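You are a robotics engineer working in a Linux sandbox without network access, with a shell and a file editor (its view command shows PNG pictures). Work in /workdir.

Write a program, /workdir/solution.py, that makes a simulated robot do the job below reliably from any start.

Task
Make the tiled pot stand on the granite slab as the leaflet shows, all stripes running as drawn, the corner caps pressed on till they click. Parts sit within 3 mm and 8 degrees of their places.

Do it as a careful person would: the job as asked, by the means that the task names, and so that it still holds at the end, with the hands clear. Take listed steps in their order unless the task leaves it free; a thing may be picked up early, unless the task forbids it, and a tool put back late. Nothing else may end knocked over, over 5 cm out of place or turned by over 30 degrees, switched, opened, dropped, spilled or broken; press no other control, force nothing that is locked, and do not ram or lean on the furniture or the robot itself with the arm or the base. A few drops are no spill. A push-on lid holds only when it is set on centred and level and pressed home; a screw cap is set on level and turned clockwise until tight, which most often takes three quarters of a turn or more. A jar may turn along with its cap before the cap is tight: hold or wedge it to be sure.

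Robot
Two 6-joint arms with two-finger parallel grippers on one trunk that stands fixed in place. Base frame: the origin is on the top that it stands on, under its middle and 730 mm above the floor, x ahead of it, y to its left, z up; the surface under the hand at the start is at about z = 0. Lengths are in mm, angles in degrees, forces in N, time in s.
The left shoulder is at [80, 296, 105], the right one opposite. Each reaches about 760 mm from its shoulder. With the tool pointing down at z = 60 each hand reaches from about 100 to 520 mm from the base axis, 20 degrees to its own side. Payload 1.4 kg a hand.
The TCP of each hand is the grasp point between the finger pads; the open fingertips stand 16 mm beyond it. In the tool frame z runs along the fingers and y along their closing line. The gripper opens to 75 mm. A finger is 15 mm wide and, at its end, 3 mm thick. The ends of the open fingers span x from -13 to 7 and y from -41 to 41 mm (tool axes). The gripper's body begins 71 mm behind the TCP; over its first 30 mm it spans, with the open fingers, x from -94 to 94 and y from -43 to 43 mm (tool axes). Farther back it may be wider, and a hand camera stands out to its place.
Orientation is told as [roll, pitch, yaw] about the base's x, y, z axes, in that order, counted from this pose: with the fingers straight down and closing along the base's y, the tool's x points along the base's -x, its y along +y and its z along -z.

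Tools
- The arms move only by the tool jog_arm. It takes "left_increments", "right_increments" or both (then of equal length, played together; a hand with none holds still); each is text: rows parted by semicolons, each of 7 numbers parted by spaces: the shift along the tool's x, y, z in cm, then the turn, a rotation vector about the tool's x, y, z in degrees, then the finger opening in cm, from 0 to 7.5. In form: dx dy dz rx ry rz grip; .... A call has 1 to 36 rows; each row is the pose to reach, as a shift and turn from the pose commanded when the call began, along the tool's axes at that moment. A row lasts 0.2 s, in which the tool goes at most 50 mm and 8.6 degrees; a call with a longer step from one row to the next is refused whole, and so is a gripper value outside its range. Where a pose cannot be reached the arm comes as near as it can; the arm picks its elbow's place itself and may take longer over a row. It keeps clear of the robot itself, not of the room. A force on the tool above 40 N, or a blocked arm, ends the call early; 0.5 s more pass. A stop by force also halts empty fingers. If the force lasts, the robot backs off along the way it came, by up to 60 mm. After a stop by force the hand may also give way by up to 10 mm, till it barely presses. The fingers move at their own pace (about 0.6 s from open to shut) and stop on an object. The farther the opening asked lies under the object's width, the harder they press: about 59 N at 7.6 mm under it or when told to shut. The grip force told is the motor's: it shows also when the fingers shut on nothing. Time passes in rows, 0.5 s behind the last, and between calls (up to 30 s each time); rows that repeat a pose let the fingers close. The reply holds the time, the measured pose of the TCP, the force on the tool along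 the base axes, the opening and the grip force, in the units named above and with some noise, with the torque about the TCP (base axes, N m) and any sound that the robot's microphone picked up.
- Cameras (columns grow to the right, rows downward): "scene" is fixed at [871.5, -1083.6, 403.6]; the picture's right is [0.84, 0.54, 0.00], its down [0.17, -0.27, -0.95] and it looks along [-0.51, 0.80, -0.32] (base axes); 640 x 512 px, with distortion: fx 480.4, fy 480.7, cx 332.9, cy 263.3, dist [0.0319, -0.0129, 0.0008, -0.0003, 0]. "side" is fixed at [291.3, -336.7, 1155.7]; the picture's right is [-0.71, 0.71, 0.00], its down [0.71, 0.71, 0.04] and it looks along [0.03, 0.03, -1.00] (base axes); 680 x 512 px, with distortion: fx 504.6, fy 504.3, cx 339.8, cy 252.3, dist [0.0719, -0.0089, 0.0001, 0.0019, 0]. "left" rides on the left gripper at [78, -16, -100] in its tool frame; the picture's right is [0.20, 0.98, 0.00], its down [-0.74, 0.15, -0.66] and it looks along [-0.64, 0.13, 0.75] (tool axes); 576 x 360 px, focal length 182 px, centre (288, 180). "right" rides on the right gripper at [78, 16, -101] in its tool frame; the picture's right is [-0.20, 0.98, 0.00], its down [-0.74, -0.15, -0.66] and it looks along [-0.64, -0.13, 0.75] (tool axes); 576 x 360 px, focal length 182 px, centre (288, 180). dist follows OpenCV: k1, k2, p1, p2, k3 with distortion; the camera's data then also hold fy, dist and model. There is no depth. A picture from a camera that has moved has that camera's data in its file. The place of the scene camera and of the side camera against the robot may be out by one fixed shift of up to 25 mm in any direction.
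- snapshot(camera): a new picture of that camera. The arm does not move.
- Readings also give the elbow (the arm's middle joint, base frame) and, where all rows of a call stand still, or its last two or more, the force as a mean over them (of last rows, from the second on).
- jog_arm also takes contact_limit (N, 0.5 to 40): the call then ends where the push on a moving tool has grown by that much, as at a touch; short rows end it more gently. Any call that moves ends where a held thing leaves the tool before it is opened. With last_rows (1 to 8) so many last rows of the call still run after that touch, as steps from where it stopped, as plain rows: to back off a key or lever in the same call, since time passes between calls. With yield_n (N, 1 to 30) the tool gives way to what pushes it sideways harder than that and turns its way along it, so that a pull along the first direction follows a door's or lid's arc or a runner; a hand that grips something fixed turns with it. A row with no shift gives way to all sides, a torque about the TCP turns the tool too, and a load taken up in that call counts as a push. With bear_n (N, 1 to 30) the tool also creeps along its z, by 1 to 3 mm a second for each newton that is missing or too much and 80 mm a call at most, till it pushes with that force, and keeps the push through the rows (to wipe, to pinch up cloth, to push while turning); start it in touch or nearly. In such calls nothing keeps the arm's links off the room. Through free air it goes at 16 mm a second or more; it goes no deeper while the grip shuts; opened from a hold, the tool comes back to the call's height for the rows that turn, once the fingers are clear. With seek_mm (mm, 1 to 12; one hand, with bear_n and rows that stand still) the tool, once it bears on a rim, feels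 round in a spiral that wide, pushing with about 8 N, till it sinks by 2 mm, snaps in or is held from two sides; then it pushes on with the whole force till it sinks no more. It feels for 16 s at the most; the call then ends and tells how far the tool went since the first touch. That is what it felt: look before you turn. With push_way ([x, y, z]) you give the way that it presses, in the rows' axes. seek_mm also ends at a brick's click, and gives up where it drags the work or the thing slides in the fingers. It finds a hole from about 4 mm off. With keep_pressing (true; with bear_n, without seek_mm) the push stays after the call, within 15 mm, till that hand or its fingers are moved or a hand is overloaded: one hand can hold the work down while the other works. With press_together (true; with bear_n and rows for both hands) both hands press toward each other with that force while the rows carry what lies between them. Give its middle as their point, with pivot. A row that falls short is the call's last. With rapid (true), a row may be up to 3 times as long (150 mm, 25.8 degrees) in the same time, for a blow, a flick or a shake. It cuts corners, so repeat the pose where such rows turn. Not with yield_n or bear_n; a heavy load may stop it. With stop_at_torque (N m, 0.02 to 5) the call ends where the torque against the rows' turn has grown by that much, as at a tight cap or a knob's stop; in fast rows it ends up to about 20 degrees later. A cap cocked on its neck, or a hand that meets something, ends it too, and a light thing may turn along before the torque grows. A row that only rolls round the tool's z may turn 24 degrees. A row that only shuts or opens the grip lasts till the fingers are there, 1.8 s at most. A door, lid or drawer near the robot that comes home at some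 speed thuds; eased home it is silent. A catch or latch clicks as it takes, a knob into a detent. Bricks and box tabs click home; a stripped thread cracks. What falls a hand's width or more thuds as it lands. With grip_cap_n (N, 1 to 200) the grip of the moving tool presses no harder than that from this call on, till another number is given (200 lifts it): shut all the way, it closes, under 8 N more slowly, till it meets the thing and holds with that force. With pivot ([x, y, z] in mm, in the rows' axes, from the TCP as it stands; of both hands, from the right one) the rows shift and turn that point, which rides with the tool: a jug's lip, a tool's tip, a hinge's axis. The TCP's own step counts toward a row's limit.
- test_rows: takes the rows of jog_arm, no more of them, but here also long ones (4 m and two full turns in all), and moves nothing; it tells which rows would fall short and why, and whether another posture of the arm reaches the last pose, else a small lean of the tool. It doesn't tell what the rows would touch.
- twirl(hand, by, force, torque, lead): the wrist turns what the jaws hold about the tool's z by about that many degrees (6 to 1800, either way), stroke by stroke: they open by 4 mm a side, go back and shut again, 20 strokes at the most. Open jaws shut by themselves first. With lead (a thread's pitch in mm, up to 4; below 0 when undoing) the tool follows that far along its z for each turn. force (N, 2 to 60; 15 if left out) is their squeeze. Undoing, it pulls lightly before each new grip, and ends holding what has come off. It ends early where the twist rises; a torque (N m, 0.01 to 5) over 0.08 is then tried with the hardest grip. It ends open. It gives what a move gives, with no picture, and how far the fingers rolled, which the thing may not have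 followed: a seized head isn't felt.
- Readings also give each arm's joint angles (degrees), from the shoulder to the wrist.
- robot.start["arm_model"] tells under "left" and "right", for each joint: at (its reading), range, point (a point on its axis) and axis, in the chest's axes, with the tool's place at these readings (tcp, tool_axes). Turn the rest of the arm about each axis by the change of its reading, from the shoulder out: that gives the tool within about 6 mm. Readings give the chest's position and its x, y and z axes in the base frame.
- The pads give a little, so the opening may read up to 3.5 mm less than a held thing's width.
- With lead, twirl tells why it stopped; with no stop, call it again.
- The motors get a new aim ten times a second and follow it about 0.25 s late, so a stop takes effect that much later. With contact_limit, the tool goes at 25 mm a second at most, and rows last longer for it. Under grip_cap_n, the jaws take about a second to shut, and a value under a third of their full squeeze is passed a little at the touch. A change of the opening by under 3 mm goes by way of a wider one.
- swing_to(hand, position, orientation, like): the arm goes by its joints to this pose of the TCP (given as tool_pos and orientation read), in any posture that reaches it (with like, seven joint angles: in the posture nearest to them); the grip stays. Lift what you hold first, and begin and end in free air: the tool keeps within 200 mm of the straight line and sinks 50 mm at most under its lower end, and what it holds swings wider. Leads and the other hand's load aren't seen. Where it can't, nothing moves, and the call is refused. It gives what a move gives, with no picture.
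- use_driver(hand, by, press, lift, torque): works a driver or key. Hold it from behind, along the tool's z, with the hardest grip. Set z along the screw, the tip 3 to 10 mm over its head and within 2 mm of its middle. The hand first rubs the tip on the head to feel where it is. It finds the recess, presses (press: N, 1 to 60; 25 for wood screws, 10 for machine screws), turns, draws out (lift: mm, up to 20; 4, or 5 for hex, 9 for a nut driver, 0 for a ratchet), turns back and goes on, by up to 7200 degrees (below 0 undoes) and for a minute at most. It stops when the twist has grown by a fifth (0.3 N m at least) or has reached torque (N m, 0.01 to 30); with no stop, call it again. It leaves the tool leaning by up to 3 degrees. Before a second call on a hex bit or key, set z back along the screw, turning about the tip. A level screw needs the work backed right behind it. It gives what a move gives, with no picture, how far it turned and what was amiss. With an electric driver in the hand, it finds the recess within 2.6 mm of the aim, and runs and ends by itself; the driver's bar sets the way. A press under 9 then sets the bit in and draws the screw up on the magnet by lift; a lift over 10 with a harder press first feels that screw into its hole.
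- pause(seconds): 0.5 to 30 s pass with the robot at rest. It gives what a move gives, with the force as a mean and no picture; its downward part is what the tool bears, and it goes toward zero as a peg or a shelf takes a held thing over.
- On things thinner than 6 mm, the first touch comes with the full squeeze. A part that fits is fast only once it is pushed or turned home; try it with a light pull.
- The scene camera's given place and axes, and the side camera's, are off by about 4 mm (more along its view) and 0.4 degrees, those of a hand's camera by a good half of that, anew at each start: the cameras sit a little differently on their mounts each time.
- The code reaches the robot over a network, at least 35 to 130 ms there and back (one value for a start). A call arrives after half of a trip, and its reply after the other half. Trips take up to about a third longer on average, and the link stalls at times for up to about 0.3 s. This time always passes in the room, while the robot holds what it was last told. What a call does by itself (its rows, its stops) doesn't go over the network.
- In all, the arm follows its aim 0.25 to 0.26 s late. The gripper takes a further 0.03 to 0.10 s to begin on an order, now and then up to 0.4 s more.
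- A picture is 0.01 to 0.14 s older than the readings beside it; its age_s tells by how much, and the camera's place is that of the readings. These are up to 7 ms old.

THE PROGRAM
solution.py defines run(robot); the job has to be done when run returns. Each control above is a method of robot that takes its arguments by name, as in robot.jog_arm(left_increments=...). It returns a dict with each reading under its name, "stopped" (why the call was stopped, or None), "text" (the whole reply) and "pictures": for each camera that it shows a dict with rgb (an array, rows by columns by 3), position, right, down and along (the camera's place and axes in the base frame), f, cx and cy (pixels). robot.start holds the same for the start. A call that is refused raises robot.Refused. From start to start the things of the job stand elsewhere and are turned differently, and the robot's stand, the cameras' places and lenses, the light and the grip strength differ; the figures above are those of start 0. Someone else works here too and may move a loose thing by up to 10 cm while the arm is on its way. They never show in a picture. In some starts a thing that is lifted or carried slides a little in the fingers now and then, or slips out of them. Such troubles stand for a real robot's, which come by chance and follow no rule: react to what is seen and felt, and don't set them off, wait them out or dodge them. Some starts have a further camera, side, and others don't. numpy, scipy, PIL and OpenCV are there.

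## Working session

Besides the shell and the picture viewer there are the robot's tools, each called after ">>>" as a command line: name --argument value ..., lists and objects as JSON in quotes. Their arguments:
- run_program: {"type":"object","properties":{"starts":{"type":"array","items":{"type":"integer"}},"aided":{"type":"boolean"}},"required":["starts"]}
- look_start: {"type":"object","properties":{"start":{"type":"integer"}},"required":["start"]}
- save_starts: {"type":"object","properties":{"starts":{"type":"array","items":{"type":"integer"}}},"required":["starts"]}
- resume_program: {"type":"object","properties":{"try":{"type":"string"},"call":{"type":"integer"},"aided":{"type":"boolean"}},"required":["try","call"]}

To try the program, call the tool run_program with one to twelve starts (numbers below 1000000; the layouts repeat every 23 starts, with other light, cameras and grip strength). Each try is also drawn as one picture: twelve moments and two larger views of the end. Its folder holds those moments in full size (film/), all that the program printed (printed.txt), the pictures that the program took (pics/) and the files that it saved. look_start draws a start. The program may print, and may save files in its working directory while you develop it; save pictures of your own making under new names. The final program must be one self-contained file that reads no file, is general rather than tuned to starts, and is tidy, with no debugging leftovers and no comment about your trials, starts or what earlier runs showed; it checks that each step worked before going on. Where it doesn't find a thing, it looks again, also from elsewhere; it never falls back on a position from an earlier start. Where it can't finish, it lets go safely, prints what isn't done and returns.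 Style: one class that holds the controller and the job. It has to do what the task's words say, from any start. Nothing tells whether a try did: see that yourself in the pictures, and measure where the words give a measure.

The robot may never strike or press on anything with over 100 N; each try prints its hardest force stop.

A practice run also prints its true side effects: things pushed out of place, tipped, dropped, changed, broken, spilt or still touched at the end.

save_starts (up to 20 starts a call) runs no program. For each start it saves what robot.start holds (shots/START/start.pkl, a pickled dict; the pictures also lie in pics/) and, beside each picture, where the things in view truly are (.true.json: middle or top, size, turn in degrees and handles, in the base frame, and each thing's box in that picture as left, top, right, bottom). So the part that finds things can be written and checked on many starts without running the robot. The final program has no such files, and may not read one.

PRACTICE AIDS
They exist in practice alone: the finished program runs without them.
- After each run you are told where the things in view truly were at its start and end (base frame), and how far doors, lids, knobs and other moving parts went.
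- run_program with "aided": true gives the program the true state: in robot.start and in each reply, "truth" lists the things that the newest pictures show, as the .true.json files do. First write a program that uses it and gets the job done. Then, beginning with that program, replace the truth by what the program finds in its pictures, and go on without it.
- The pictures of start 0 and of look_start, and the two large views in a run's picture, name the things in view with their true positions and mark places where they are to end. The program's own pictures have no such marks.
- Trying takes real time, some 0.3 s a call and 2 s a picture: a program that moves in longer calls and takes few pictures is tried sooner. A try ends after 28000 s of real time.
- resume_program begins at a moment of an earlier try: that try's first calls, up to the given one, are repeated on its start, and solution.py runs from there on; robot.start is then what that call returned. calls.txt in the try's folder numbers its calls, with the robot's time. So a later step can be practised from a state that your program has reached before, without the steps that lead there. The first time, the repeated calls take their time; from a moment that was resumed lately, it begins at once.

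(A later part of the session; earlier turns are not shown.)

```bash
cd /workdir/dev; cat src/d_motion.py src/e_look.py
```

```text
# ---------------------------------------------------------------------------- the job
class PotStandBuilder:
    """Sees through the hand cameras, steers both arms by their joints and does the job."""

    def __init__(self, robot):
        self.robot = robot
        self.arms = [Record(name=name, side=side, finger_mount=camera_mount(side), grip=OPEN,
                            lag=np.array([FRICTION, FRICTION]), held=None, sights=[], unsure=True)
                     for name, side in SIDES.items()]
        self.clicks = 0                           # caps that have snapped on and stayed on
        self.lost = None                          # where a part last left the fingers
        self.read(robot.start)
        for arm in self.arms:
            set_model(arm, MODEL)
            arm.command = arm.q.copy()
        self.slab = self.leaflet = None
        self.slab_places, self.misfit = [], 0.0
        self.lookouts = lookout_postures()
        self.parts, self.placed = [], []          # loose in the world's frame, in the slab's
        self.slots = [Record(kind=kind, pose=spin(2, turn) @ flat(*place, SLAB_TOP), failures=0)
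                      for kind, place in QUARTER.items()
                      for turn in range(0, 1 if kind == "centre" else 360, 90)]
        x, y = np.meshgrid(np.arange(-120.0, 860, 30), np.arange(-990.0, 991, 30))
        self.ground = np.c_[x.ravel(), y.ravel(), np.full(x.size, THICKNESS)]
        self.seen, self.interest = np.zeros(len(self.ground)), np.ones(len(self.ground))
        self.footing = list(FEET)                 # places where there is known to be table
        self.active, self.failed_picks = self.arms[0], []

    # ------------------------------------------------------------------------ moving
    def other(self, arm):
        return self.arms[arm is self.arms[0]]

    def read(self, reply):
        for arm in self.arms:
            tool = shift(*reply[arm.name + "_tool_pos"])
            tool[:3, :3] = Rotation.from_euler(
                "xyz", reply[arm.name + "_orientation"], degrees=True).as_matrix()
            arm.q = solve_joints(arm.side, inverse(shoulder(arm.side)) @ tool @ spin(1, 180))
            arm.angles = list(reply[arm.name + "_joint angles"])
            arm.opening = reply[arm.name + "_gripper_width"]
            arm.force = np.array(reply[arm.name + "_ft_force"])
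            if arm.held is not None and arm.opening < width(arm.held.kind) - 4.5:
                debug("LOST", arm.held.kind, arm.opening, tool[:3, 3])  #dbg
                self.lost, arm.held = tool_pose(arm, arm.q) @ arm.held.pose, None
        heard = str(reply.get("heard"))
        self.clicks += heard.count("snap") - heard.count("pop")
        if reply.get("heard"): debug("heard", heard, self.clicks)  #dbg
        return reply

    def settle(self, arm):
        """Commands the present posture outright, so that the command is known exactly."""
        arm.command = arm.q.copy()
        tool = shoulder(arm.side) @ links(arm.side, arm.command)[3] @ spin(1, 180)
        turn = Rotation.from_matrix(tool[:3, :3]).as_euler("xyz", degrees=True)
        with suppress(self.robot.Refused):
            reply = self.read(self.robot.swing_to(hand=arm.name, position=tool[:3, 3].tolist(),
                                                  orientation=turn.tolist(), like=arm.angles))
            arm.unsure = bool(reply["stopped"])

    def play(self, arm, postures, grips=None, retreat=True, **options):
        """Commands one posture a row; tells whether all rows were played without a stop.

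        Where the robot keeps the arm off itself, the arm goes back a few rows.
        """
        grips = np.full(len(postures), arm.grip) if grips is None else np.array(grips)
        track = np.vstack([arm.command, postures])
        for first in range(0, len(postures), 36):
            batch = postures[first:first + 36]
            steps = to_vector(inverse(links(arm.side, arm.command)[3]) @ links(arm.side, batch)[3])
            rows = np.c_[steps[:, :3] / 10, steps[:, 3:], grips[first:first + 36] / 10]
            text = ";".join(" ".join(f"{value:.4f}" for value in row) for row in rows)
            try:
                reply = self.read(self.robot.jog_arm(**{arm.name + "_increments": text}, **options))
            except self.robot.Refused:
                return False
            if reply["stopped"] or options or any("out of reach" in key for key in reply):
                debug("stopped", arm.name, reply["stopped"], [k + ":" + str(reply[k]) for k in reply if "reach" in k or "seek" in k])  #dbg
                arm.command, arm.unsure = arm.q.copy(), True
                if retreat and "would meet" in reply["text"]:
                    nearest = np.argmin(length(track - arm.q))
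                    self.play(arm, track[nearest::-1][:7], retreat=False)
                return False
            arm.command = batch[-1].copy()
        if track[-12:, 2].min() < STRETCHED and np.ptp(track[-12:, 2]) > 1:
            self.read(self.robot.pause(seconds=1.0))
        return True

    def clearance(self, arm, q, grip=None, held=None, other_q=None):
        """How far an arm in these postures stays from table, leaflet, robot and itself."""
        centres, radii = arm_balls(arm, q)
        grip = arm.grip if grip is None else grip
        floor = np.minimum((centres[..., 2] - radii).min(axis=-1), 3 * guard_room(arm.side, q, grip) - 12)
        tips = finger_corners(grip).reshape(-1, 3)
        if held is not None:
            tips = np.vstack([tips, carry(held.pose, outline(held.kind))])
        centres = np.concatenate([centres, carry(tool_pose(arm, q), tips)], axis=-2)
        radii = np.r_[radii, np.zeros(len(tips))]
        others, sizes = arm_balls(self.other(arm), self.other(arm).q if other_q is None else other_q)
        others, sizes = np.vstack([others, TRUNK[:, :3]]), np.r_[sizes + 20, TRUNK[:, 3]]
        outer = len(BALLS[0]) + 2
        gaps = length(centres[..., outer:, None, :] - others) - radii[outer:, None] - sizes
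        room = np.minimum(floor, gaps.min(axis=(-1, -2)))
        if self.leaflet is not None:
            room = np.minimum(room, (leaflet_distance(centres, self.leaflet) - radii).min(axis=-1))
        return room

    def lowest(self, arm, q):
        """Height of the lowest point of the arm, the fingers and what they hold."""
        tips = finger_corners(arm.grip).reshape(-1, 3)
        if arm.held is not None:
            tips = np.vstack([tips, carry(arm.held.pose, outline(arm.held.kind))])
        centres, radii = arm_balls(arm, q)
        return np.minimum(carry(tool_pose(arm, q), tips)[..., 2].min(axis=-1),
                          (centres[..., 2] - radii + 8).min(axis=-1))

    def route(self, arm, goal, margin=20):
        """A free joint path to the goal, drawn in and raised as far as needed, or None."""
        ends = np.array([arm.command, goal])
        margin = min(margin, self.clearance(arm, ends, held=arm.held).min() - 2)
        floor = min(CARRY_HEIGHT - 8, self.lowest(arm, ends).min() - 2)
        slack = min(0, joint_room(ends).min() - 0.5)
        ends = to_polar(ends)
        best, most = None, max(margin - 8, margin / 2)
        for radius, rise, upright in itertools.product((600, 340, 270, 205), (0, 35, 80), (0, 1)):
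            via = ends.copy()
            via[:, 1] = np.clip(via[:, 1], 190 * upright, radius)
            if upright:
                via[:, 2:5] = to_polar(FOLDED)[2:5] - (50, 0, 0)
            via[:, 2] += rise
            path = from_polar(between([ends[0], *via, ends[1]], 24))
            if joint_room(path).min() > slack and self.lowest(arm, path).min() >= floor:
                room = self.clearance(arm, path, held=arm.held).min()
                if room >= margin:
                    return path
                if room > most:
                    best, most = path, room
        return best

    def follow(self, arm, path):
        """Runs along a joint path; tells whether the arm got to its end."""
        played = self.play(arm, paced(arm.side, path, 36, 7.5))
        miss = to_vector(inverse(tool_pose(arm, arm.q)) @ tool_pose(arm, arm.command))
        if not played or length(miss[:3]) > 20 or length(miss[3:]) > 4:
            debug("follow short", arm.q - path[-1])  #dbg
            arm.unsure = True
            return False
        return True

    def travel(self, arm, goal, margin=20):
        """Moves through free air to a posture; tells whether the arm got there."""
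        self.rise(arm, CARRY_HEIGHT - 6, 8)
        if arm.unsure:
            self.settle(arm)
        path = self.route(arm, goal, margin)
        if path is None: debug("no route", arm.name, arm.command, goal)  #dbg
        return path is not None and self.follow(arm, path)

    def lags(self, arm, way):
        """How far the joints trail their commands while they slide in these ways (+1, -1, 0)."""
        return way * arm.lag[(way < 0).astype(int), np.arange(6)]

    def line(self, arm, start, move, step):
        """Postures that carry the tool along a line, as far as its joints allow, led by their lag.

        They lie step apart, and closer where a joint has far to go.
        """
        path = joints_for(arm, np.array([shift(*part) @ start for part in np.linspace(0, move, 41)]))
        path = path[np.cumprod(joint_room(path) > -1.5, dtype=bool)]
        if len(path) < 2:
            return np.zeros((0, 6))
        slope = np.gradient(path, length(move) / 40, axis=0)
        path += self.lags(arm, np.sign(slope) * (np.abs(slope) > 0.015))
        effort = np.cumsum(np.maximum(1 / step, np.abs(slope).max(axis=1) / 2)) * length(move) / 40
        path = resampled(path, effort, np.linspace(effort[0], effort[-1], int(effort[-1]) + 2))
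        return np.clip(path, JOINT_MIN - 1, JOINT_MAX + 1)

    def rise(self, arm, height=CARRY_HEIGHT, slack=1):
        """Lifts straight up till the lowest point of hand and load is at that height."""
        lift = height - self.lowest(arm, arm.q)
        if lift > slack:
            path = self.line(arm, tool_pose(arm, arm.q), (0, 0, lift), 2.5)
            self.play(arm, np.vstack([arm.q, path[:3], path[4:-1:4], path[-1:]]))

    def descend(self, arm, pose, height, push=0.0):
        """Comes down on a pose with every joint sliding a known way, so that its lag is known.

        The run-up lies height above the pose; the command ends push below it.
        """
        if arm.unsure:
            self.rise(arm)
            self.settle(arm)
        heights = np.r_[np.linspace(height, 0, int(height / 3) + 2), -push]
        path = joints_for(arm, np.array([shift(z=z) @ pose for z in heights]))
        if joint_room(path).min() < -1.5:
            return False
        way = np.where(path[-2] < path[0] - 0.1, -1, 1)
        lag, run_up = self.lags(arm, way), way * np.clip(1.0 - np.abs(path[-2] - path[0]), 0.3, 1)
        tool = tool_pose(arm, arm.q)
        lift = pose[2, 3] + height - tool[2, 3]
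        rows = np.vstack([arm.command, *(self.line(arm, tool, (0, 0, lift), 5) if lift > 3 else ())])
        lead = paced(arm.side, between([rows[-1], path[0] - run_up - lag]), 12, 5)
        rows = np.vstack([rows[1:], lead, path[0] - run_up + lag, path[0] - run_up / 2 + lag,
                          path + lag])
        if not self.play(arm, rows):
            return False
        debug("descend", way * (path[-2] - arm.q), arm.lag[(way < 0).astype(int), np.arange(6)], arm.force)  #dbg
        if not push and arm.force[2] < 3.5 and (tool_pose(arm, arm.q) - pose)[2, 3] < 6:
            back = (way < 0).astype(int), np.arange(6)
            arm.lag[back] = np.clip(arm.lag[back] + 0.55 * way * (path[-2] - arm.q), -0.3, 1.3)
        return True

    def set_grip(self, arm, opening, ease=False):
        """Moves the fingers; with ease, the arm first eases off whatever it presses on."""
        grips = [arm.grip] * 2 * ease + [opening] * 2
        arm.grip = opening
        self.play(arm, np.array([arm.q if ease else arm.command] * len(grips)), grips)

    # ------------------------------------------------------------------------ looking
    def look(self, arm):
        picture = self.robot.snapshot(camera=arm.name)["pictures"][arm.name]
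        told = shift(*picture["position"])
        axes = np.transpose([picture[axis] for axis in ("right", "down", "along")])
        told[:3, :3] = Rotation.from_matrix(axes).as_matrix()
        arm.q = solve_joints(arm.side, inverse(shoulder(arm.side)) @ told
                             @ inverse(camera_mount(arm.side)))
        view = Record(arm=arm, q=arm.q.copy(), other_q=self.other(arm).q.copy(),
                      held=arm.held, opening=arm.opening, image=picture["rgb"])
        view.call = _DBG.n  #dbg
        self.situate(view)
        return view

    def situate(self, view):
        """Works out from the arm's model where a picture was taken, and the table's shade."""
        view.tool = tool_pose(view.arm, view.q)
        view.camera = view.tool @ view.arm.mount
        view.clear = hand_mask(view.arm.mount, view.opening)
        top, valid = top_view(view, below(view, 0), 8.0, 280)
        colours = top[valid] if valid.any() else view.image[view.clear > 0]
        grey = colours.mean(axis=1)
        dark = colours[grey <= np.percentile(grey, 60)]
        view.table = float(np.median(dark.mean(axis=1)))
        view.tint = dark.mean(axis=0) / dark.mean()

    def in_sight(self, view, points):
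        """Which points a view shows, past the arms, the mast and the leaflet."""
        eye = view.camera[:3, 3]
        seen = sample(view.clear, project(carry(inverse(view.camera), points))) > 0.99
        own, own_sizes = arm_balls(view.arm, view.q)
        others, sizes = arm_balls(self.other(view.arm), view.other_q)
        gripper = len(BALLS[3])
        centres = np.vstack([own[:-gripper], others, TRUNK[:, :3]])
        radii = np.r_[own_sizes[:-gripper], sizes, TRUNK[:, 3]]
        seen &= (segment_distance(centres[:, None], eye, points) > radii[:, None] - 8).all(axis=0)
        if self.leaflet is not None:
            rays = eye + np.linspace(0.05, 1, 20)[:, None, None] * (points - eye)
            seen &= leaflet_distance(rays, self.leaflet).min(axis=0) > 0
        return seen

    def visit(self, arm, worth, margin=20):
        """Goes to the most worthwhile lookout that it can reach and takes a picture there."""
        order = np.argsort(-worth)[:150]
        order = order[worth[order] > 0]
        for index in order[self.clearance(arm, self.lookouts[order]) > margin][:12]:
            if self.travel(arm, self.lookouts[index], margin):
                return self.look(arm)
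        return None

    # ------------------------------------------------------------------------ calibrating
    def note_slab(self, view):
        """Takes a view of the bare slab as a measurement for the arm's model."""
        fit = find_slab(view)
        if fit is None:
            return
        seen = view.camera @ fit.pose
        place = np.r_[seen[:2, 3], heading(seen)]
        self.slab_places = self.slab_places or [place]
        quarter = 90 * round((self.slab_places[-1][2] - place[2]) / 90)
        axes = np.kron(np.eye(2), spin(2, quarter)[:3, :3])
        spread = axes.T @ inverse(fit.information) @ axes
        spread += np.diag(np.square([0.8, 0.8, 0.8, 0.13, 0.13, 0.13]))
        sight = Record(q=view.q, pose=fit.pose @ spin(2, quarter), place=len(self.slab_places) - 1,
                       weight=inverse(np.linalg.cholesky(spread)))
        view.arm.sights.append(sight)
        misfit, places, models = self.misfit, self.slab_places, [arm.model for arm in self.arms]
        self.adjust_models()
        if self.misfit > misfit + 22:                  # the slab has been moved
            debug("slab moved", self.misfit - misfit)  #dbg
            self.slab_places = places + [place + (0, 0, quarter)]
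            sight.place += 1
            for arm, model in zip(self.arms, models):
                set_model(arm, model)
            self.adjust_models()

    def adjust_models(self):
        """Fits both arms' models and the slab's places to all views of the slab."""
        def misses(arm, model, places):
            set_model(arm, model)
            found = [(model - MODEL) / MODEL_SPREAD]
            if arm.sights:
                q, poses, weights, index = (np.array([getattr(sight, key) for sight in arm.sights])
                                            for key in ("q", "pose", "weight", "place"))
                slabs = np.array([flat(*place) for place in places.reshape(-1, 3)])[index]
                miss = to_vector(inverse(tool_pose(arm, q) @ arm.mount @ poses) @ slabs)
                found += list(np.einsum("nij,nj->ni", weights, miss))
            return np.concatenate(found)

        def all_misses(values):
            *models, places = np.split(values, (len(MODEL), 2 * len(MODEL)))
            return np.concatenate([misses(arm, model, places)
                                   for arm, model in zip(self.arms, models)])

        values = np.concatenate([arm.model for arm in self.arms] + self.slab_places)
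        for _ in range(2):
            miss = all_misses(values)
            slope = np.transpose([(all_misses(values + step) - miss) / 0.01
                                  for step in 0.01 * np.eye(len(values))])
            change = np.zeros(len(values))
            for _ in range(6):
                weighted = slope.T / np.sqrt(1 + ((miss + slope @ change) / 2) ** 2)
                change = -np.linalg.solve(weighted @ slope + 1e-6 * np.eye(len(values)),
                                          weighted @ miss)
            values = values + change
        self.misfit = np.sum(8 * (np.sqrt(1 + (all_misses(values) / 2) ** 2) - 1))
        self.slab_places = list(values[2 * len(MODEL):].reshape(-1, 3))
        self.slab = flat(*self.slab_places[-1])
        debug("models", len(self.arms[0].sights), len(self.arms[1].sights), float(self.misfit))  #dbg

    def fit_fingers(self, arm, views):
        """Finds where the camera truly sits from the dark fingers in its pictures."""
        image = np.percentile([view.image for view in views], 88, axis=0).astype(np.float32)
        still = Record(image=image, clear=np.ones(PICTURE, np.float32))
        fit = fit_pose(still, inverse(camera_mount(arm.side)), finger_edges(views[-1].opening),
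                       (5, 5, 5, 0.01, 0.01, 0.01), (10, 8, 5, 3, 2))
        debug("fingers", fit.share, (inverse(fit.pose) - camera_mount(arm.side))[:3, 3])  #dbg
        if fit.share > 0.6:
            arm.finger_mount = inverse(fit.pose)
            set_model(arm, arm.model)

    def fold(self, arm):
        """Draws an arm in and up where it stands, then turns it inward."""
        corners = [arm.command, np.r_[arm.command[0], FOLDED[1:5], arm.command[5]],
                   np.r_[FOLDED[:5], -110]]
        self.follow(arm, from_polar(between(to_polar(np.array(corners)))))

    def look_round(self):
        """The first pictures, from folded postures that need no knowledge of the room."""
        views = []
        for arm in self.arms:
            self.fold(arm)
            self.settle(arm)
        for azimuth in (35, 15, 50):
            for arm in self.arms:
                for roll in (-110, -55, 0, 55, 110):
                    self.follow(arm, between([arm.command, np.r_[azimuth, FOLDED[1:5], roll]]))
                    views.append(self.look(arm))
                self.fit_fingers(arm, views[-5:])
                for view in views[-5:]:
                    self.situate(view)
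                    self.note_slab(view)
            if self.slab is not None:
                for view in views:
                    self.situate(view)
                self.leaflet = find_leaflet(views, self.slab)
                if self.leaflet is not None:
                    return views
        raise RuntimeError("the slab or the leaflet is not to be seen")

    def park(self, arm):
        """Takes an arm up out of the other's way; tells whether it is there."""
        return length(arm.command - PARKED) < 1 or self.travel(arm, PARKED)

    def take_over(self, arm):
        """Makes way for an arm to work."""
        self.park(self.other(arm))
        self.active = arm
        return arm

    def calibrate(self, arm):
        """Views the slab from unlike postures, which shows how the arm truly stands."""
        points = carry(self.slab, np.array([(x, y, SLAB_TOP) for x in (-90, -30, 30, 90)
                                            for y in (-90, -30, 30, 90)]))
        scale = np.array([40, 35, 40, 25, 20, 70])
        views = []
        while len(views) < 14 and len(arm.sights) < 9 + (len(views) < 6) * 99:
            sharp = sharpness(arm, self.lookouts, points)
            tried = [sight.q for sight in arm.sights] + [view.q for view in views] + [FOLDED]
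            novelty = length((self.lookouts[:, None] - tried) / scale).min(axis=1)
            worth = (sharp > 0).mean(axis=1) ** 2 * np.minimum(sharp.mean(axis=1), 0.7) * novelty
            view = self.visit(arm, worth, 50 if len(arm.sights) < 3 else 35)
            if view is None:
                break
            views.append(view)
            self.note_slab(view)
        return views

    def survey(self):
        """Finds slab and leaflet, calibrates both arms and notes the parts seen meanwhile."""
        views = self.look_round()
        for arm in sorted(self.arms, key=lambda arm: -len(arm.sights)):
            views += self.calibrate(self.take_over(arm))
        for view in views:
            self.situate(view)
        leaflet = find_leaflet(views, self.slab)
        self.leaflet = self.leaflet if leaflet is None else leaflet
        self.footing += [(self.leaflet @ shift(y=y))[:2, 3] for y in (-150, 150)]
        for view in views:
            self.note_parts(view)

    # ------------------------------------------------------------------------ finding parts
    def slab_gap(self, points):
        return box_distance(points, self.slab, np.array([SLAB_HALF, SLAB_HALF, PIN_TOP / 2]))

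    def on_slab(self):
        """The placed parts, in the world's frame."""
        return [Record(kind=part.kind, pose=self.slab @ part.pose) for part in self.placed]

    def is_raised(self, part):
        """Whether a loose part lies on the slab rather than on the table."""
        return part.pose[2, 3] > 3 and self.slab_gap(carry(part.pose, outline(part.kind))).min() < 5

    def is_placed(self, view, part):
        """Whether what a view shows as a loose part may just be one of the placed ones."""
        seen = along_ray(view, part.pose, SLAB_TOP)
        for fixed in self.on_slab():
            off = inverse(fixed.pose) @ seen
            if part.kind == "strip":
                alike = fixed.kind == "strip" and abs(off[1, 0]) < 0.2 and all(abs(off[:2, 3]) < (130, 14))
            else:
                alike = HALF[fixed.kind] == HALF[part.kind] and length(off[:2, 3]) < 9
            if alike:
                return True
        return False

    def is_off_slab(self, view, part):
        """Whether what a view shows as a part on the table is nothing that belongs to the slab."""
        return (self.slab_gap(carry(part.pose, 0.7 * outline(part.kind))).min() > 0
                and not self.is_placed(view, part))

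    def inland(self, points):
        """How far points lie inside the area that is known to be table."""
        lying = [part.pose[:2, 3] for part in self.parts if part.sharpness > 0.4]
        return depth_in_hull(points, self.footing + lying + [self.slab[:2, 3]])

    def drop(self, part):
        self.parts = [known for known in self.parts if known is not part]

    def reach_to(self, points):
        """How far points lie from the nearer shoulder, as seen from above."""
        return np.min([length(points[..., :2] - arm.base[:2, 3]) for arm in self.arms], axis=0)

    def note_parts(self, view, span=400, stray=None):
        """Adds the loose parts on the table, and those of the stray kind on the slab."""
        shown = self.in_sight(view, self.ground) & (
            np.abs(self.ground - view.camera[:3, 3])[:, :2].max(axis=1) < span - 60)
        self.seen = np.maximum(self.seen, shown * sharpness(view.arm, view.q[None], self.ground)[0])
        found = [part for part in find_parts(view, below(view, 0), span) if self.is_off_slab(view, part)]
        if stray:
            found += [part for part in find_strays(view, self.slab, stray) if part.sharpness > 0.55
                      and self.is_raised(part) and not self.is_placed(view, part)]
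        for part in found:
            corners = carry(part.pose, 0.7 * outline(part.kind) + (0, 0, THICKNESS))
            if self.in_sight(view, corners).mean() < 0.6 or self.reach_to(corners).min() > FULL_REACH:
                continue
            rivals = [known for known in self.parts if overlap(known, part)]
            if all(part.sharpness > min(0.85 * known.sharpness, 0.7) for known in rivals):
                self.parts = [known for known in self.parts if not overlap(known, part)] + [part]

    def loose(self, kind):
        return [part for part in self.parts if part.kind == kind]

    def doubt(self, pose):
        """Marks the surroundings of a place as worth another look."""
        near = length(self.ground[:, :2] - pose[:2, 3]) < 140
        self.seen[near], self.interest[near] = 0, 5

    def search(self, kind):
        """Looks over what it has not yet seen well, till it knows one more such part."""
        weight = (self.interest * (leaflet_distance(self.ground, self.leaflet) > 5)
                  * (self.reach_to(self.ground) < FULL_REACH - 30))
        weight /= 1 + (length(self.ground - self.slab[:3, 3]) / 330) ** 4
        known, wanted = len(self.loose(kind)), 0.45
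        for _ in range(14):
            cells = np.flatnonzero(weight * (wanted - self.seen) > 0.002)
            if not len(cells):
                break
            sharp = [np.minimum(sharpness(arm, self.lookouts, self.ground[cells]), wanted)
                     for arm in self.arms]
            gains = [(np.maximum(one - np.maximum(self.seen[cells], 0.2), 0) @ weight[cells])
                     * (1.3 if arm is self.active else 1) for arm, one in zip(self.arms, sharp)]
            index = int(np.argmax([gain.max() for gain in gains]))
            arm = self.take_over(self.arms[index])
            view = self.visit(arm, gains[index])
            if view is None:
                weight[cells] *= np.where(sharp[index][gains[index].argmax()] > 0.2, 0.3, 1)
                continue
            self.note_parts(view)
            weight *= np.where(sharpness(arm, view.q[None], self.ground)[0] > 0.3, 0.4, 1)
            debug("search", kind, arm.name, float(gains[index].max()), len(self.parts))  #dbg
            if len(self.loose(kind)) > known:
                return
        self.seen = np.minimum(self.seen, 0.31)       # the next search begins afresh
        self.search_slab(kind)

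    def search_slab(self, kind):
        """Looks over the slab from several sides for a part that has fallen on it, or into place."""
        known, placed = len(self.loose(kind)), len(self.placed)
        for view, slab in self.overlook_slab(self.take_over(self.nearest_arm()), 5):
            for slot in self.slots:
                if slot.kind == kind and slot.failures and self.judge(view, slab, kind, slot.pose).seated:
                    self.fill(slot, slot.pose)
            self.note_parts(view, 300, kind)
            debug("search slab", kind, len(self.parts))  #dbg
            if len(self.loose(kind)) > known or len(self.placed) > placed:
                return
```

```bash
cd /workdir/dev; cat src/f_plan.py src/h_run.py; cat harness.py build.sh
```

```text
    # ------------------------------------------------------------------------ planning
    def elbow_room(self, arm, q, grip, ignore=None):
        """How far fingers and gripper stay from the slab and the loose parts."""
        tools = tool_pose(arm, q)
        centres, radii = arm_balls(arm, q)
        points = np.concatenate([carry(tools, finger_skin(grip)), centres], axis=-2)
        radii = np.r_[np.zeros(points.shape[-2] - len(radii)), radii + 3]
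        gaps = [box_distance(points, part.pose, half_size(part.kind))
                for part in self.parts if part is not ignore]
        if ignore is None or not self.is_raised(ignore):
            gaps.append(self.slab_gap(points))
        else:                                          # the part lies on the slab
            bare = box_distance(points, self.slab, np.array([SLAB_HALF, SLAB_HALF, SLAB_TOP / 2]))
            gaps += [bare + 2, points[..., 2] + 2]
            gaps += [box_distance(points, part.pose, half_size(part.kind)) + 2
                     for part in self.on_slab() if not overlap(part, ignore) or part.kind != ignore.kind]
        return (np.min(gaps + [points[..., 2] + 20], axis=0) - radii).min(axis=-1)

    def strain(self, arm, tools):
        """Postures for tool poses, and how awkward each is to reach and to lift from."""
        q = joints_for(arm, tools)
        lifted = joints_for(arm, shift(z=34) @ tools)
        room = np.minimum(joint_room(q), joint_room(lifted))
        stretch = length(tools[..., :2, 3] - arm.base[:2, 3]) / 450
        return q, np.where(room > 2, 8 / np.maximum(room, 2) + stretch ** 2, np.inf)

    def grudge(self, arm, tools):
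        """A cost on tool poses near those at which the arm has failed; infinite after three."""
        count = sum(length(to_vector(inverse(tool) @ tools) / (25, 25, 25, 9, 9, 25)) < 1
                    for tried, tool in self.failed_picks if tried is arm)
        return np.where(count < 3, 25 * count, np.inf)

    def pick_costs(self, arm, part):
        """What each of the part's grasps costs where it lies; infinite where it is barred."""
        poses, costs = grasps(part.kind)
        q, strain = self.strain(arm, part.pose @ poses)
        costs = costs + strain + (np.inf if part.upright else 0)
        able = np.isfinite(costs)
        if able.any():
            grip = width(part.kind) + 7
            room = self.clearance(arm, q[able], grip, other_q=PARKED)
            near = self.elbow_room(arm, q[able], grip, part)
            costs[able] += np.where((room > 2) & (near > 1),
                                    20 / np.maximum(room, 2) + 6 / np.maximum(near, 1), np.inf)
        return costs

    def slot_costs(self, arm, kind, poses):
        """For each grasp the cost of its best free slot, with that slot and the part's turn."""
        slots = [slot for slot in self.slots if slot.kind == kind]
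        turns = symmetries(kind)
        places = np.array([slot.pose @ turns for slot in slots]).reshape(-1, 4, 4)
        q, costs = self.strain(arm, self.slab @ places[:, None] @ poses)
        costs += 1.5 * np.repeat([slot.failures for slot in slots], len(turns))[:, None]
        tilt = -np.degrees(np.arcsin(poses[:, 2, 0]))
        costs[:, (tilt > 35) | (tilt < -29) | (np.abs(poses[:, 0, 3]) > 45)] = np.inf
        if kind == "grey":
            costs += 2 * np.abs(poses[:, 1, 1])      # the fingers have more room along the stripes
        able = np.isfinite(costs)
        if able.any():
            room = self.clearance(arm, q[able], width(kind), other_q=PARKED)
            costs[able] += np.where(room > 8, 40 / np.maximum(room, 8), np.inf)
        best = costs.argmin(axis=0)
        return costs.min(axis=0), [(slots[index // len(turns)], places[index]) for index in best]

    def free_spot(self, arm, kind, grasp):
        """The best free place on the table to set a part down for the next grasp, or None."""
        middle = self.ground[(self.seen > 0.3) & (self.ground[:, 0] > 100) & (self.inland(self.ground) > 15)]
        yaws = np.arange(0, 360, 30)
        spots = np.reshape([flat(x, y, yaw) for x, y, _ in middle for yaw in yaws], (-1, 4, 4))
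        q, costs = self.strain(arm, spots @ grasp)
        spots, q, costs = (one[np.isfinite(costs)] for one in (spots, q, costs))
        gap = self.table_room(kind, spots)
        spots, q, costs = (one[gap > 12] for one in (spots, q, costs + 60 / np.maximum(gap, 12)))
        onward = 30 + length(spots[:, :3, 3] - self.slab[:3, 3]) / 30
        poses, own = grasps(kind)
        for taker in self.arms:
            ending = own + self.slot_costs(taker, kind, poses)[0]
            chosen = np.argsort(ending)[:54 if kind == "cap" else 12]
            for index in chosen[np.isfinite(ending[chosen])]:
                onward = np.minimum(onward, ending[index] + self.strain(taker, spots @ poses[index])[1])
        for index in np.argsort(costs + onward)[:200]:
            if (self.clearance(arm, q[index], width(kind), other_q=PARKED) > 5
                    and self.elbow_room(arm, q[index], width(kind) + 14) > 3):
                return spots[index], costs[index] + onward[index]
        return None, np.inf

    def table_room(self, kind, spots, ignore=None):
        """How far a part at these spots would lie from everything else."""
        points = carry(spots, outline(kind) + (0, 0, THICKNESS / 2))
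        gaps = [box_distance(points, part.pose, half_size(part.kind))
                for part in self.parts if part is not ignore]
        gaps += [length(points[..., :2] - foot) - 120 for foot in FEET]
        gaps += [self.slab_gap(points) - 5, leaflet_distance(points, self.leaflet) - 30]
        return np.minimum(np.min(gaps, axis=(0, -1)), 40)

    def choose_pick(self, kind):
        """The best (arm, part, grasp): straight to a slot if it can be, else by the table."""
        poses, options = grasps(kind)[0], []
        for arm in self.arms:
            ending = self.slot_costs(arm, kind, poses)[0]
            for part in self.loose(kind):
                costs = self.pick_costs(arm, part) + (arm is not self.active)
                costs += np.where(np.isfinite(ending), ending, 50) + self.grudge(arm, part.pose @ poses)
                costs -= 100 * self.is_raised(part)    # one that lies on the slab is in the way
                options += [(costs[index], arm, part, poses[index], np.isfinite(ending[index]))
                            for index in np.argsort(costs)[:4] if np.isfinite(costs[index])]
        for cost, arm, part, grasp, direct in sorted(options, key=lambda option: option[0])[:10]:
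            if direct or self.free_spot(arm, kind, grasp)[0] is not None:
                debug("choose", kind, arm.name, part.pose[:2, 3], "tilt", float(180 - lean(grasp)), float(cost))  #dbg
                return arm, part, grasp
        return None

    def poke_costs(self, arm, part, offset=np.eye(4), move=(0, 0, 0)):
        """What each way costs of setting the shut fingertips at a part and sliding them."""
        poses, costs = pokes()
        start = part.pose @ offset @ poses
        for tools in (start, shift(*move) @ start):
            q, strain = self.strain(arm, tools)
            costs = costs + strain / 2 + np.nan_to_num(np.maximum(48 - q[:, 2], 0)) / 2.5
            able = np.isfinite(costs)
            if not able.any():
                return costs
            room = self.clearance(arm, q[able], 0, other_q=PARKED)
            room = np.minimum(room, self.elbow_room(arm, q[able], 0, part) + 8)
            costs[able] += np.where(room > 1, 10 / np.maximum(room, 1), np.inf)
        return costs + self.grudge(arm, start)

    def awkwardness(self, part, spots):
        """How ill a part would lie at these spots: far off, beside the robot or close to other things."""
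        far = np.maximum(self.reach_to(spots[..., :3, 3]) - EASY_REACH, 0)
        back = np.maximum(200 - spots[..., 0, 3], 0) + 4 * np.maximum(-self.inland(spots[..., :3, 3]), 0)
        return far * (1 + far / 120) / 5 + back / 8 + (40 - self.table_room(part.kind, spots, part)) / 4

    def shoves(self, part):
        """Yields (cost, offset, move) for the straight pushes that leave a part lying better."""
        if part.upright:                               # a drag across its top tips it over
            for move in np.outer((28, -28), part.pose[:3, 1]):
                cost = self.awkwardness(part, (shift(*move) @ part.pose)[None])[0]
                yield cost - 100, shift(z=width(part.kind) - THICKNESS), move
            return
        strip, shares = part.kind == "strip", np.linspace(0, 1, 15)[:, None]
        for turn, along in itertools.product(range(0, 360, 10), (0, 55, -55) if strip else (0,)):
            way = spin(2, turn)[:3, 0]
            if strip and abs(way[1]) < 0.7:
                continue
            track = (along, 0, THICKNESS / 2) - np.arange(60)[:, None] * way
            start = track[np.argmax(box_distance(track, np.eye(4), half_size(part.kind)) >= RUN_UP)]
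            way = levelled(part.pose, 0)[:3, :3] @ way
            moves = shares * way * (70 if along else 140)
            spots = np.array([shift(*move) @ part.pose for move in moves])
            room = self.table_room(part.kind, spots, part)
            costs = self.awkwardness(part, spots) + length(moves) / 30 + 3 * bool(along)
            costs[np.minimum.accumulate(room) < min(room[0], 2) - 2] += 20
            best = 3 + np.argmin(costs[3:])
            if costs[best] < costs[0] + 3:
                yield (costs[best] - costs[0], shift(*start[:2], 2.5 - THICKNESS),
                       moves[best] + (RUN_UP - 3) * way)

    def choose_shove(self, kind):
        """The best (arm, part, poke, move) to push a part to where it can be grasped, or None."""
        options, poses = [], pokes()[0]
        for part in self.loose(kind):
            for cost, offset, move in () if self.is_raised(part) else self.shoves(part):
                skin = carry(offset @ poses, finger_skin(0))
                gap = box_distance(skin, np.eye(4), half_size(kind)).min(axis=1)
                for arm in self.arms:
                    costs = (self.poke_costs(arm, part, offset, move) / 2 + cost
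                             + np.maximum(4 - gap, 0))
                    options.append((costs.min(), arm, part, offset @ poses[costs.argmin()], move))
        best = min(options, key=lambda option: option[0], default=(np.inf,))
        return best[1:] if np.isfinite(best[0]) else None


def run(robot):
    PotStandBuilder(robot).work()

# ======================= dev harness
import pickle as _pk, time as _time, traceback as _tb, os as _os
np.set_printoptions(precision=2, suppress=True, linewidth=200)
_DBG = Record(n=0, file=None, log=[], clock=0)
LIMIT = 2000; PATIENCE = 24
def debug(*a):
    line = f"[{_DBG.n}] " + " ".join(f"{x:.2f}" if isinstance(x, float) else str(x) for x in a)
    if _DBG.file: _DBG.file.write(line + "\n"); _DBG.file.flush()
    else: print(line)
class Logged:
    def __init__(s, robot):
        s.r = robot; s.Refused = robot.Refused; s.start = robot.start; s.f = open('log.pk', 'wb')
        _DBG.file = open('debug.txt', 'w'); s.put('start', {}, robot.start)
    def put(s, n, k, r):
        if isinstance(r, dict):
            r = dict(r); r['pictures'] = {c: {a: (cv2.imencode('.png', b)[1] if a == 'rgb' else b) for a, b in p.items()} for c, p in r.get('pictures', {}).items()}
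        _pk.dump((n, k, r), s.f); s.f.flush()
    def __getattr__(s, n):
        def f(**k):
            _DBG.n += 1
            try: r = getattr(s.r, n)(**k)
            except s.Refused as e:
                s.put(n, k, str(e)); debug('refused', n, str(e)[:200]); raise
            s.put(n, k, r)
            if r.get('clock', 0) > LIMIT: raise TimeoutError('dev limit')
            return r
        return f
def keep(job, name):
    if _DBG.file: _pk.dump({k: v for k, v in job.__dict__.items() if k != 'robot'}, open(f'state_{name}.pk', 'wb'))
def upgrade(j):
    for k, v in dict(clicks=0, lost=None, interest=np.ones(2211), footing=list(FEET)).items(): j.__dict__.setdefault(k, v)
    for p in j.parts: p.__dict__.setdefault('nudges', 0); p.__dict__.setdefault("inserted", False); p.__dict__.setdefault("upright", False)
    j.lookouts = lookout_postures()
def restore(job, path):
    r = job.robot; job.__dict__.update(_pk.load(open(path, 'rb'))); job.robot = r; job.__dict__.pop('views', None); upgrade(job)
    if 'clock' in r.start: job.read(r.start)
    for a in job.arms: a.unsure = True
def main(job): job.work()
def run(robot):
    job = PotStandBuilder(Logged(robot)); t = _time.process_time()
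    try: main(job)
    except Exception: print(_tb.format_exc()[-700:]); debug(_tb.format_exc())
    keep(job, 'end'); debug('cpu', _time.process_time() - t, 'rss', __import__('resource').getrusage(0).ru_maxrss // 1024)
#!/bin/bash
# build.sh [final] [extra dev file]
cd /workdir/dev
if [ "$1" = final ]; then cat src/*.py | grep -v '#dbg' > ../solution.py
else (cat src/*.py; echo; cat harness.py; [ -n "$1" ] && cat "$1") > ../solution.py; fi
python3 -m py_compile ../solution.py && wc -l ../solution.py
```

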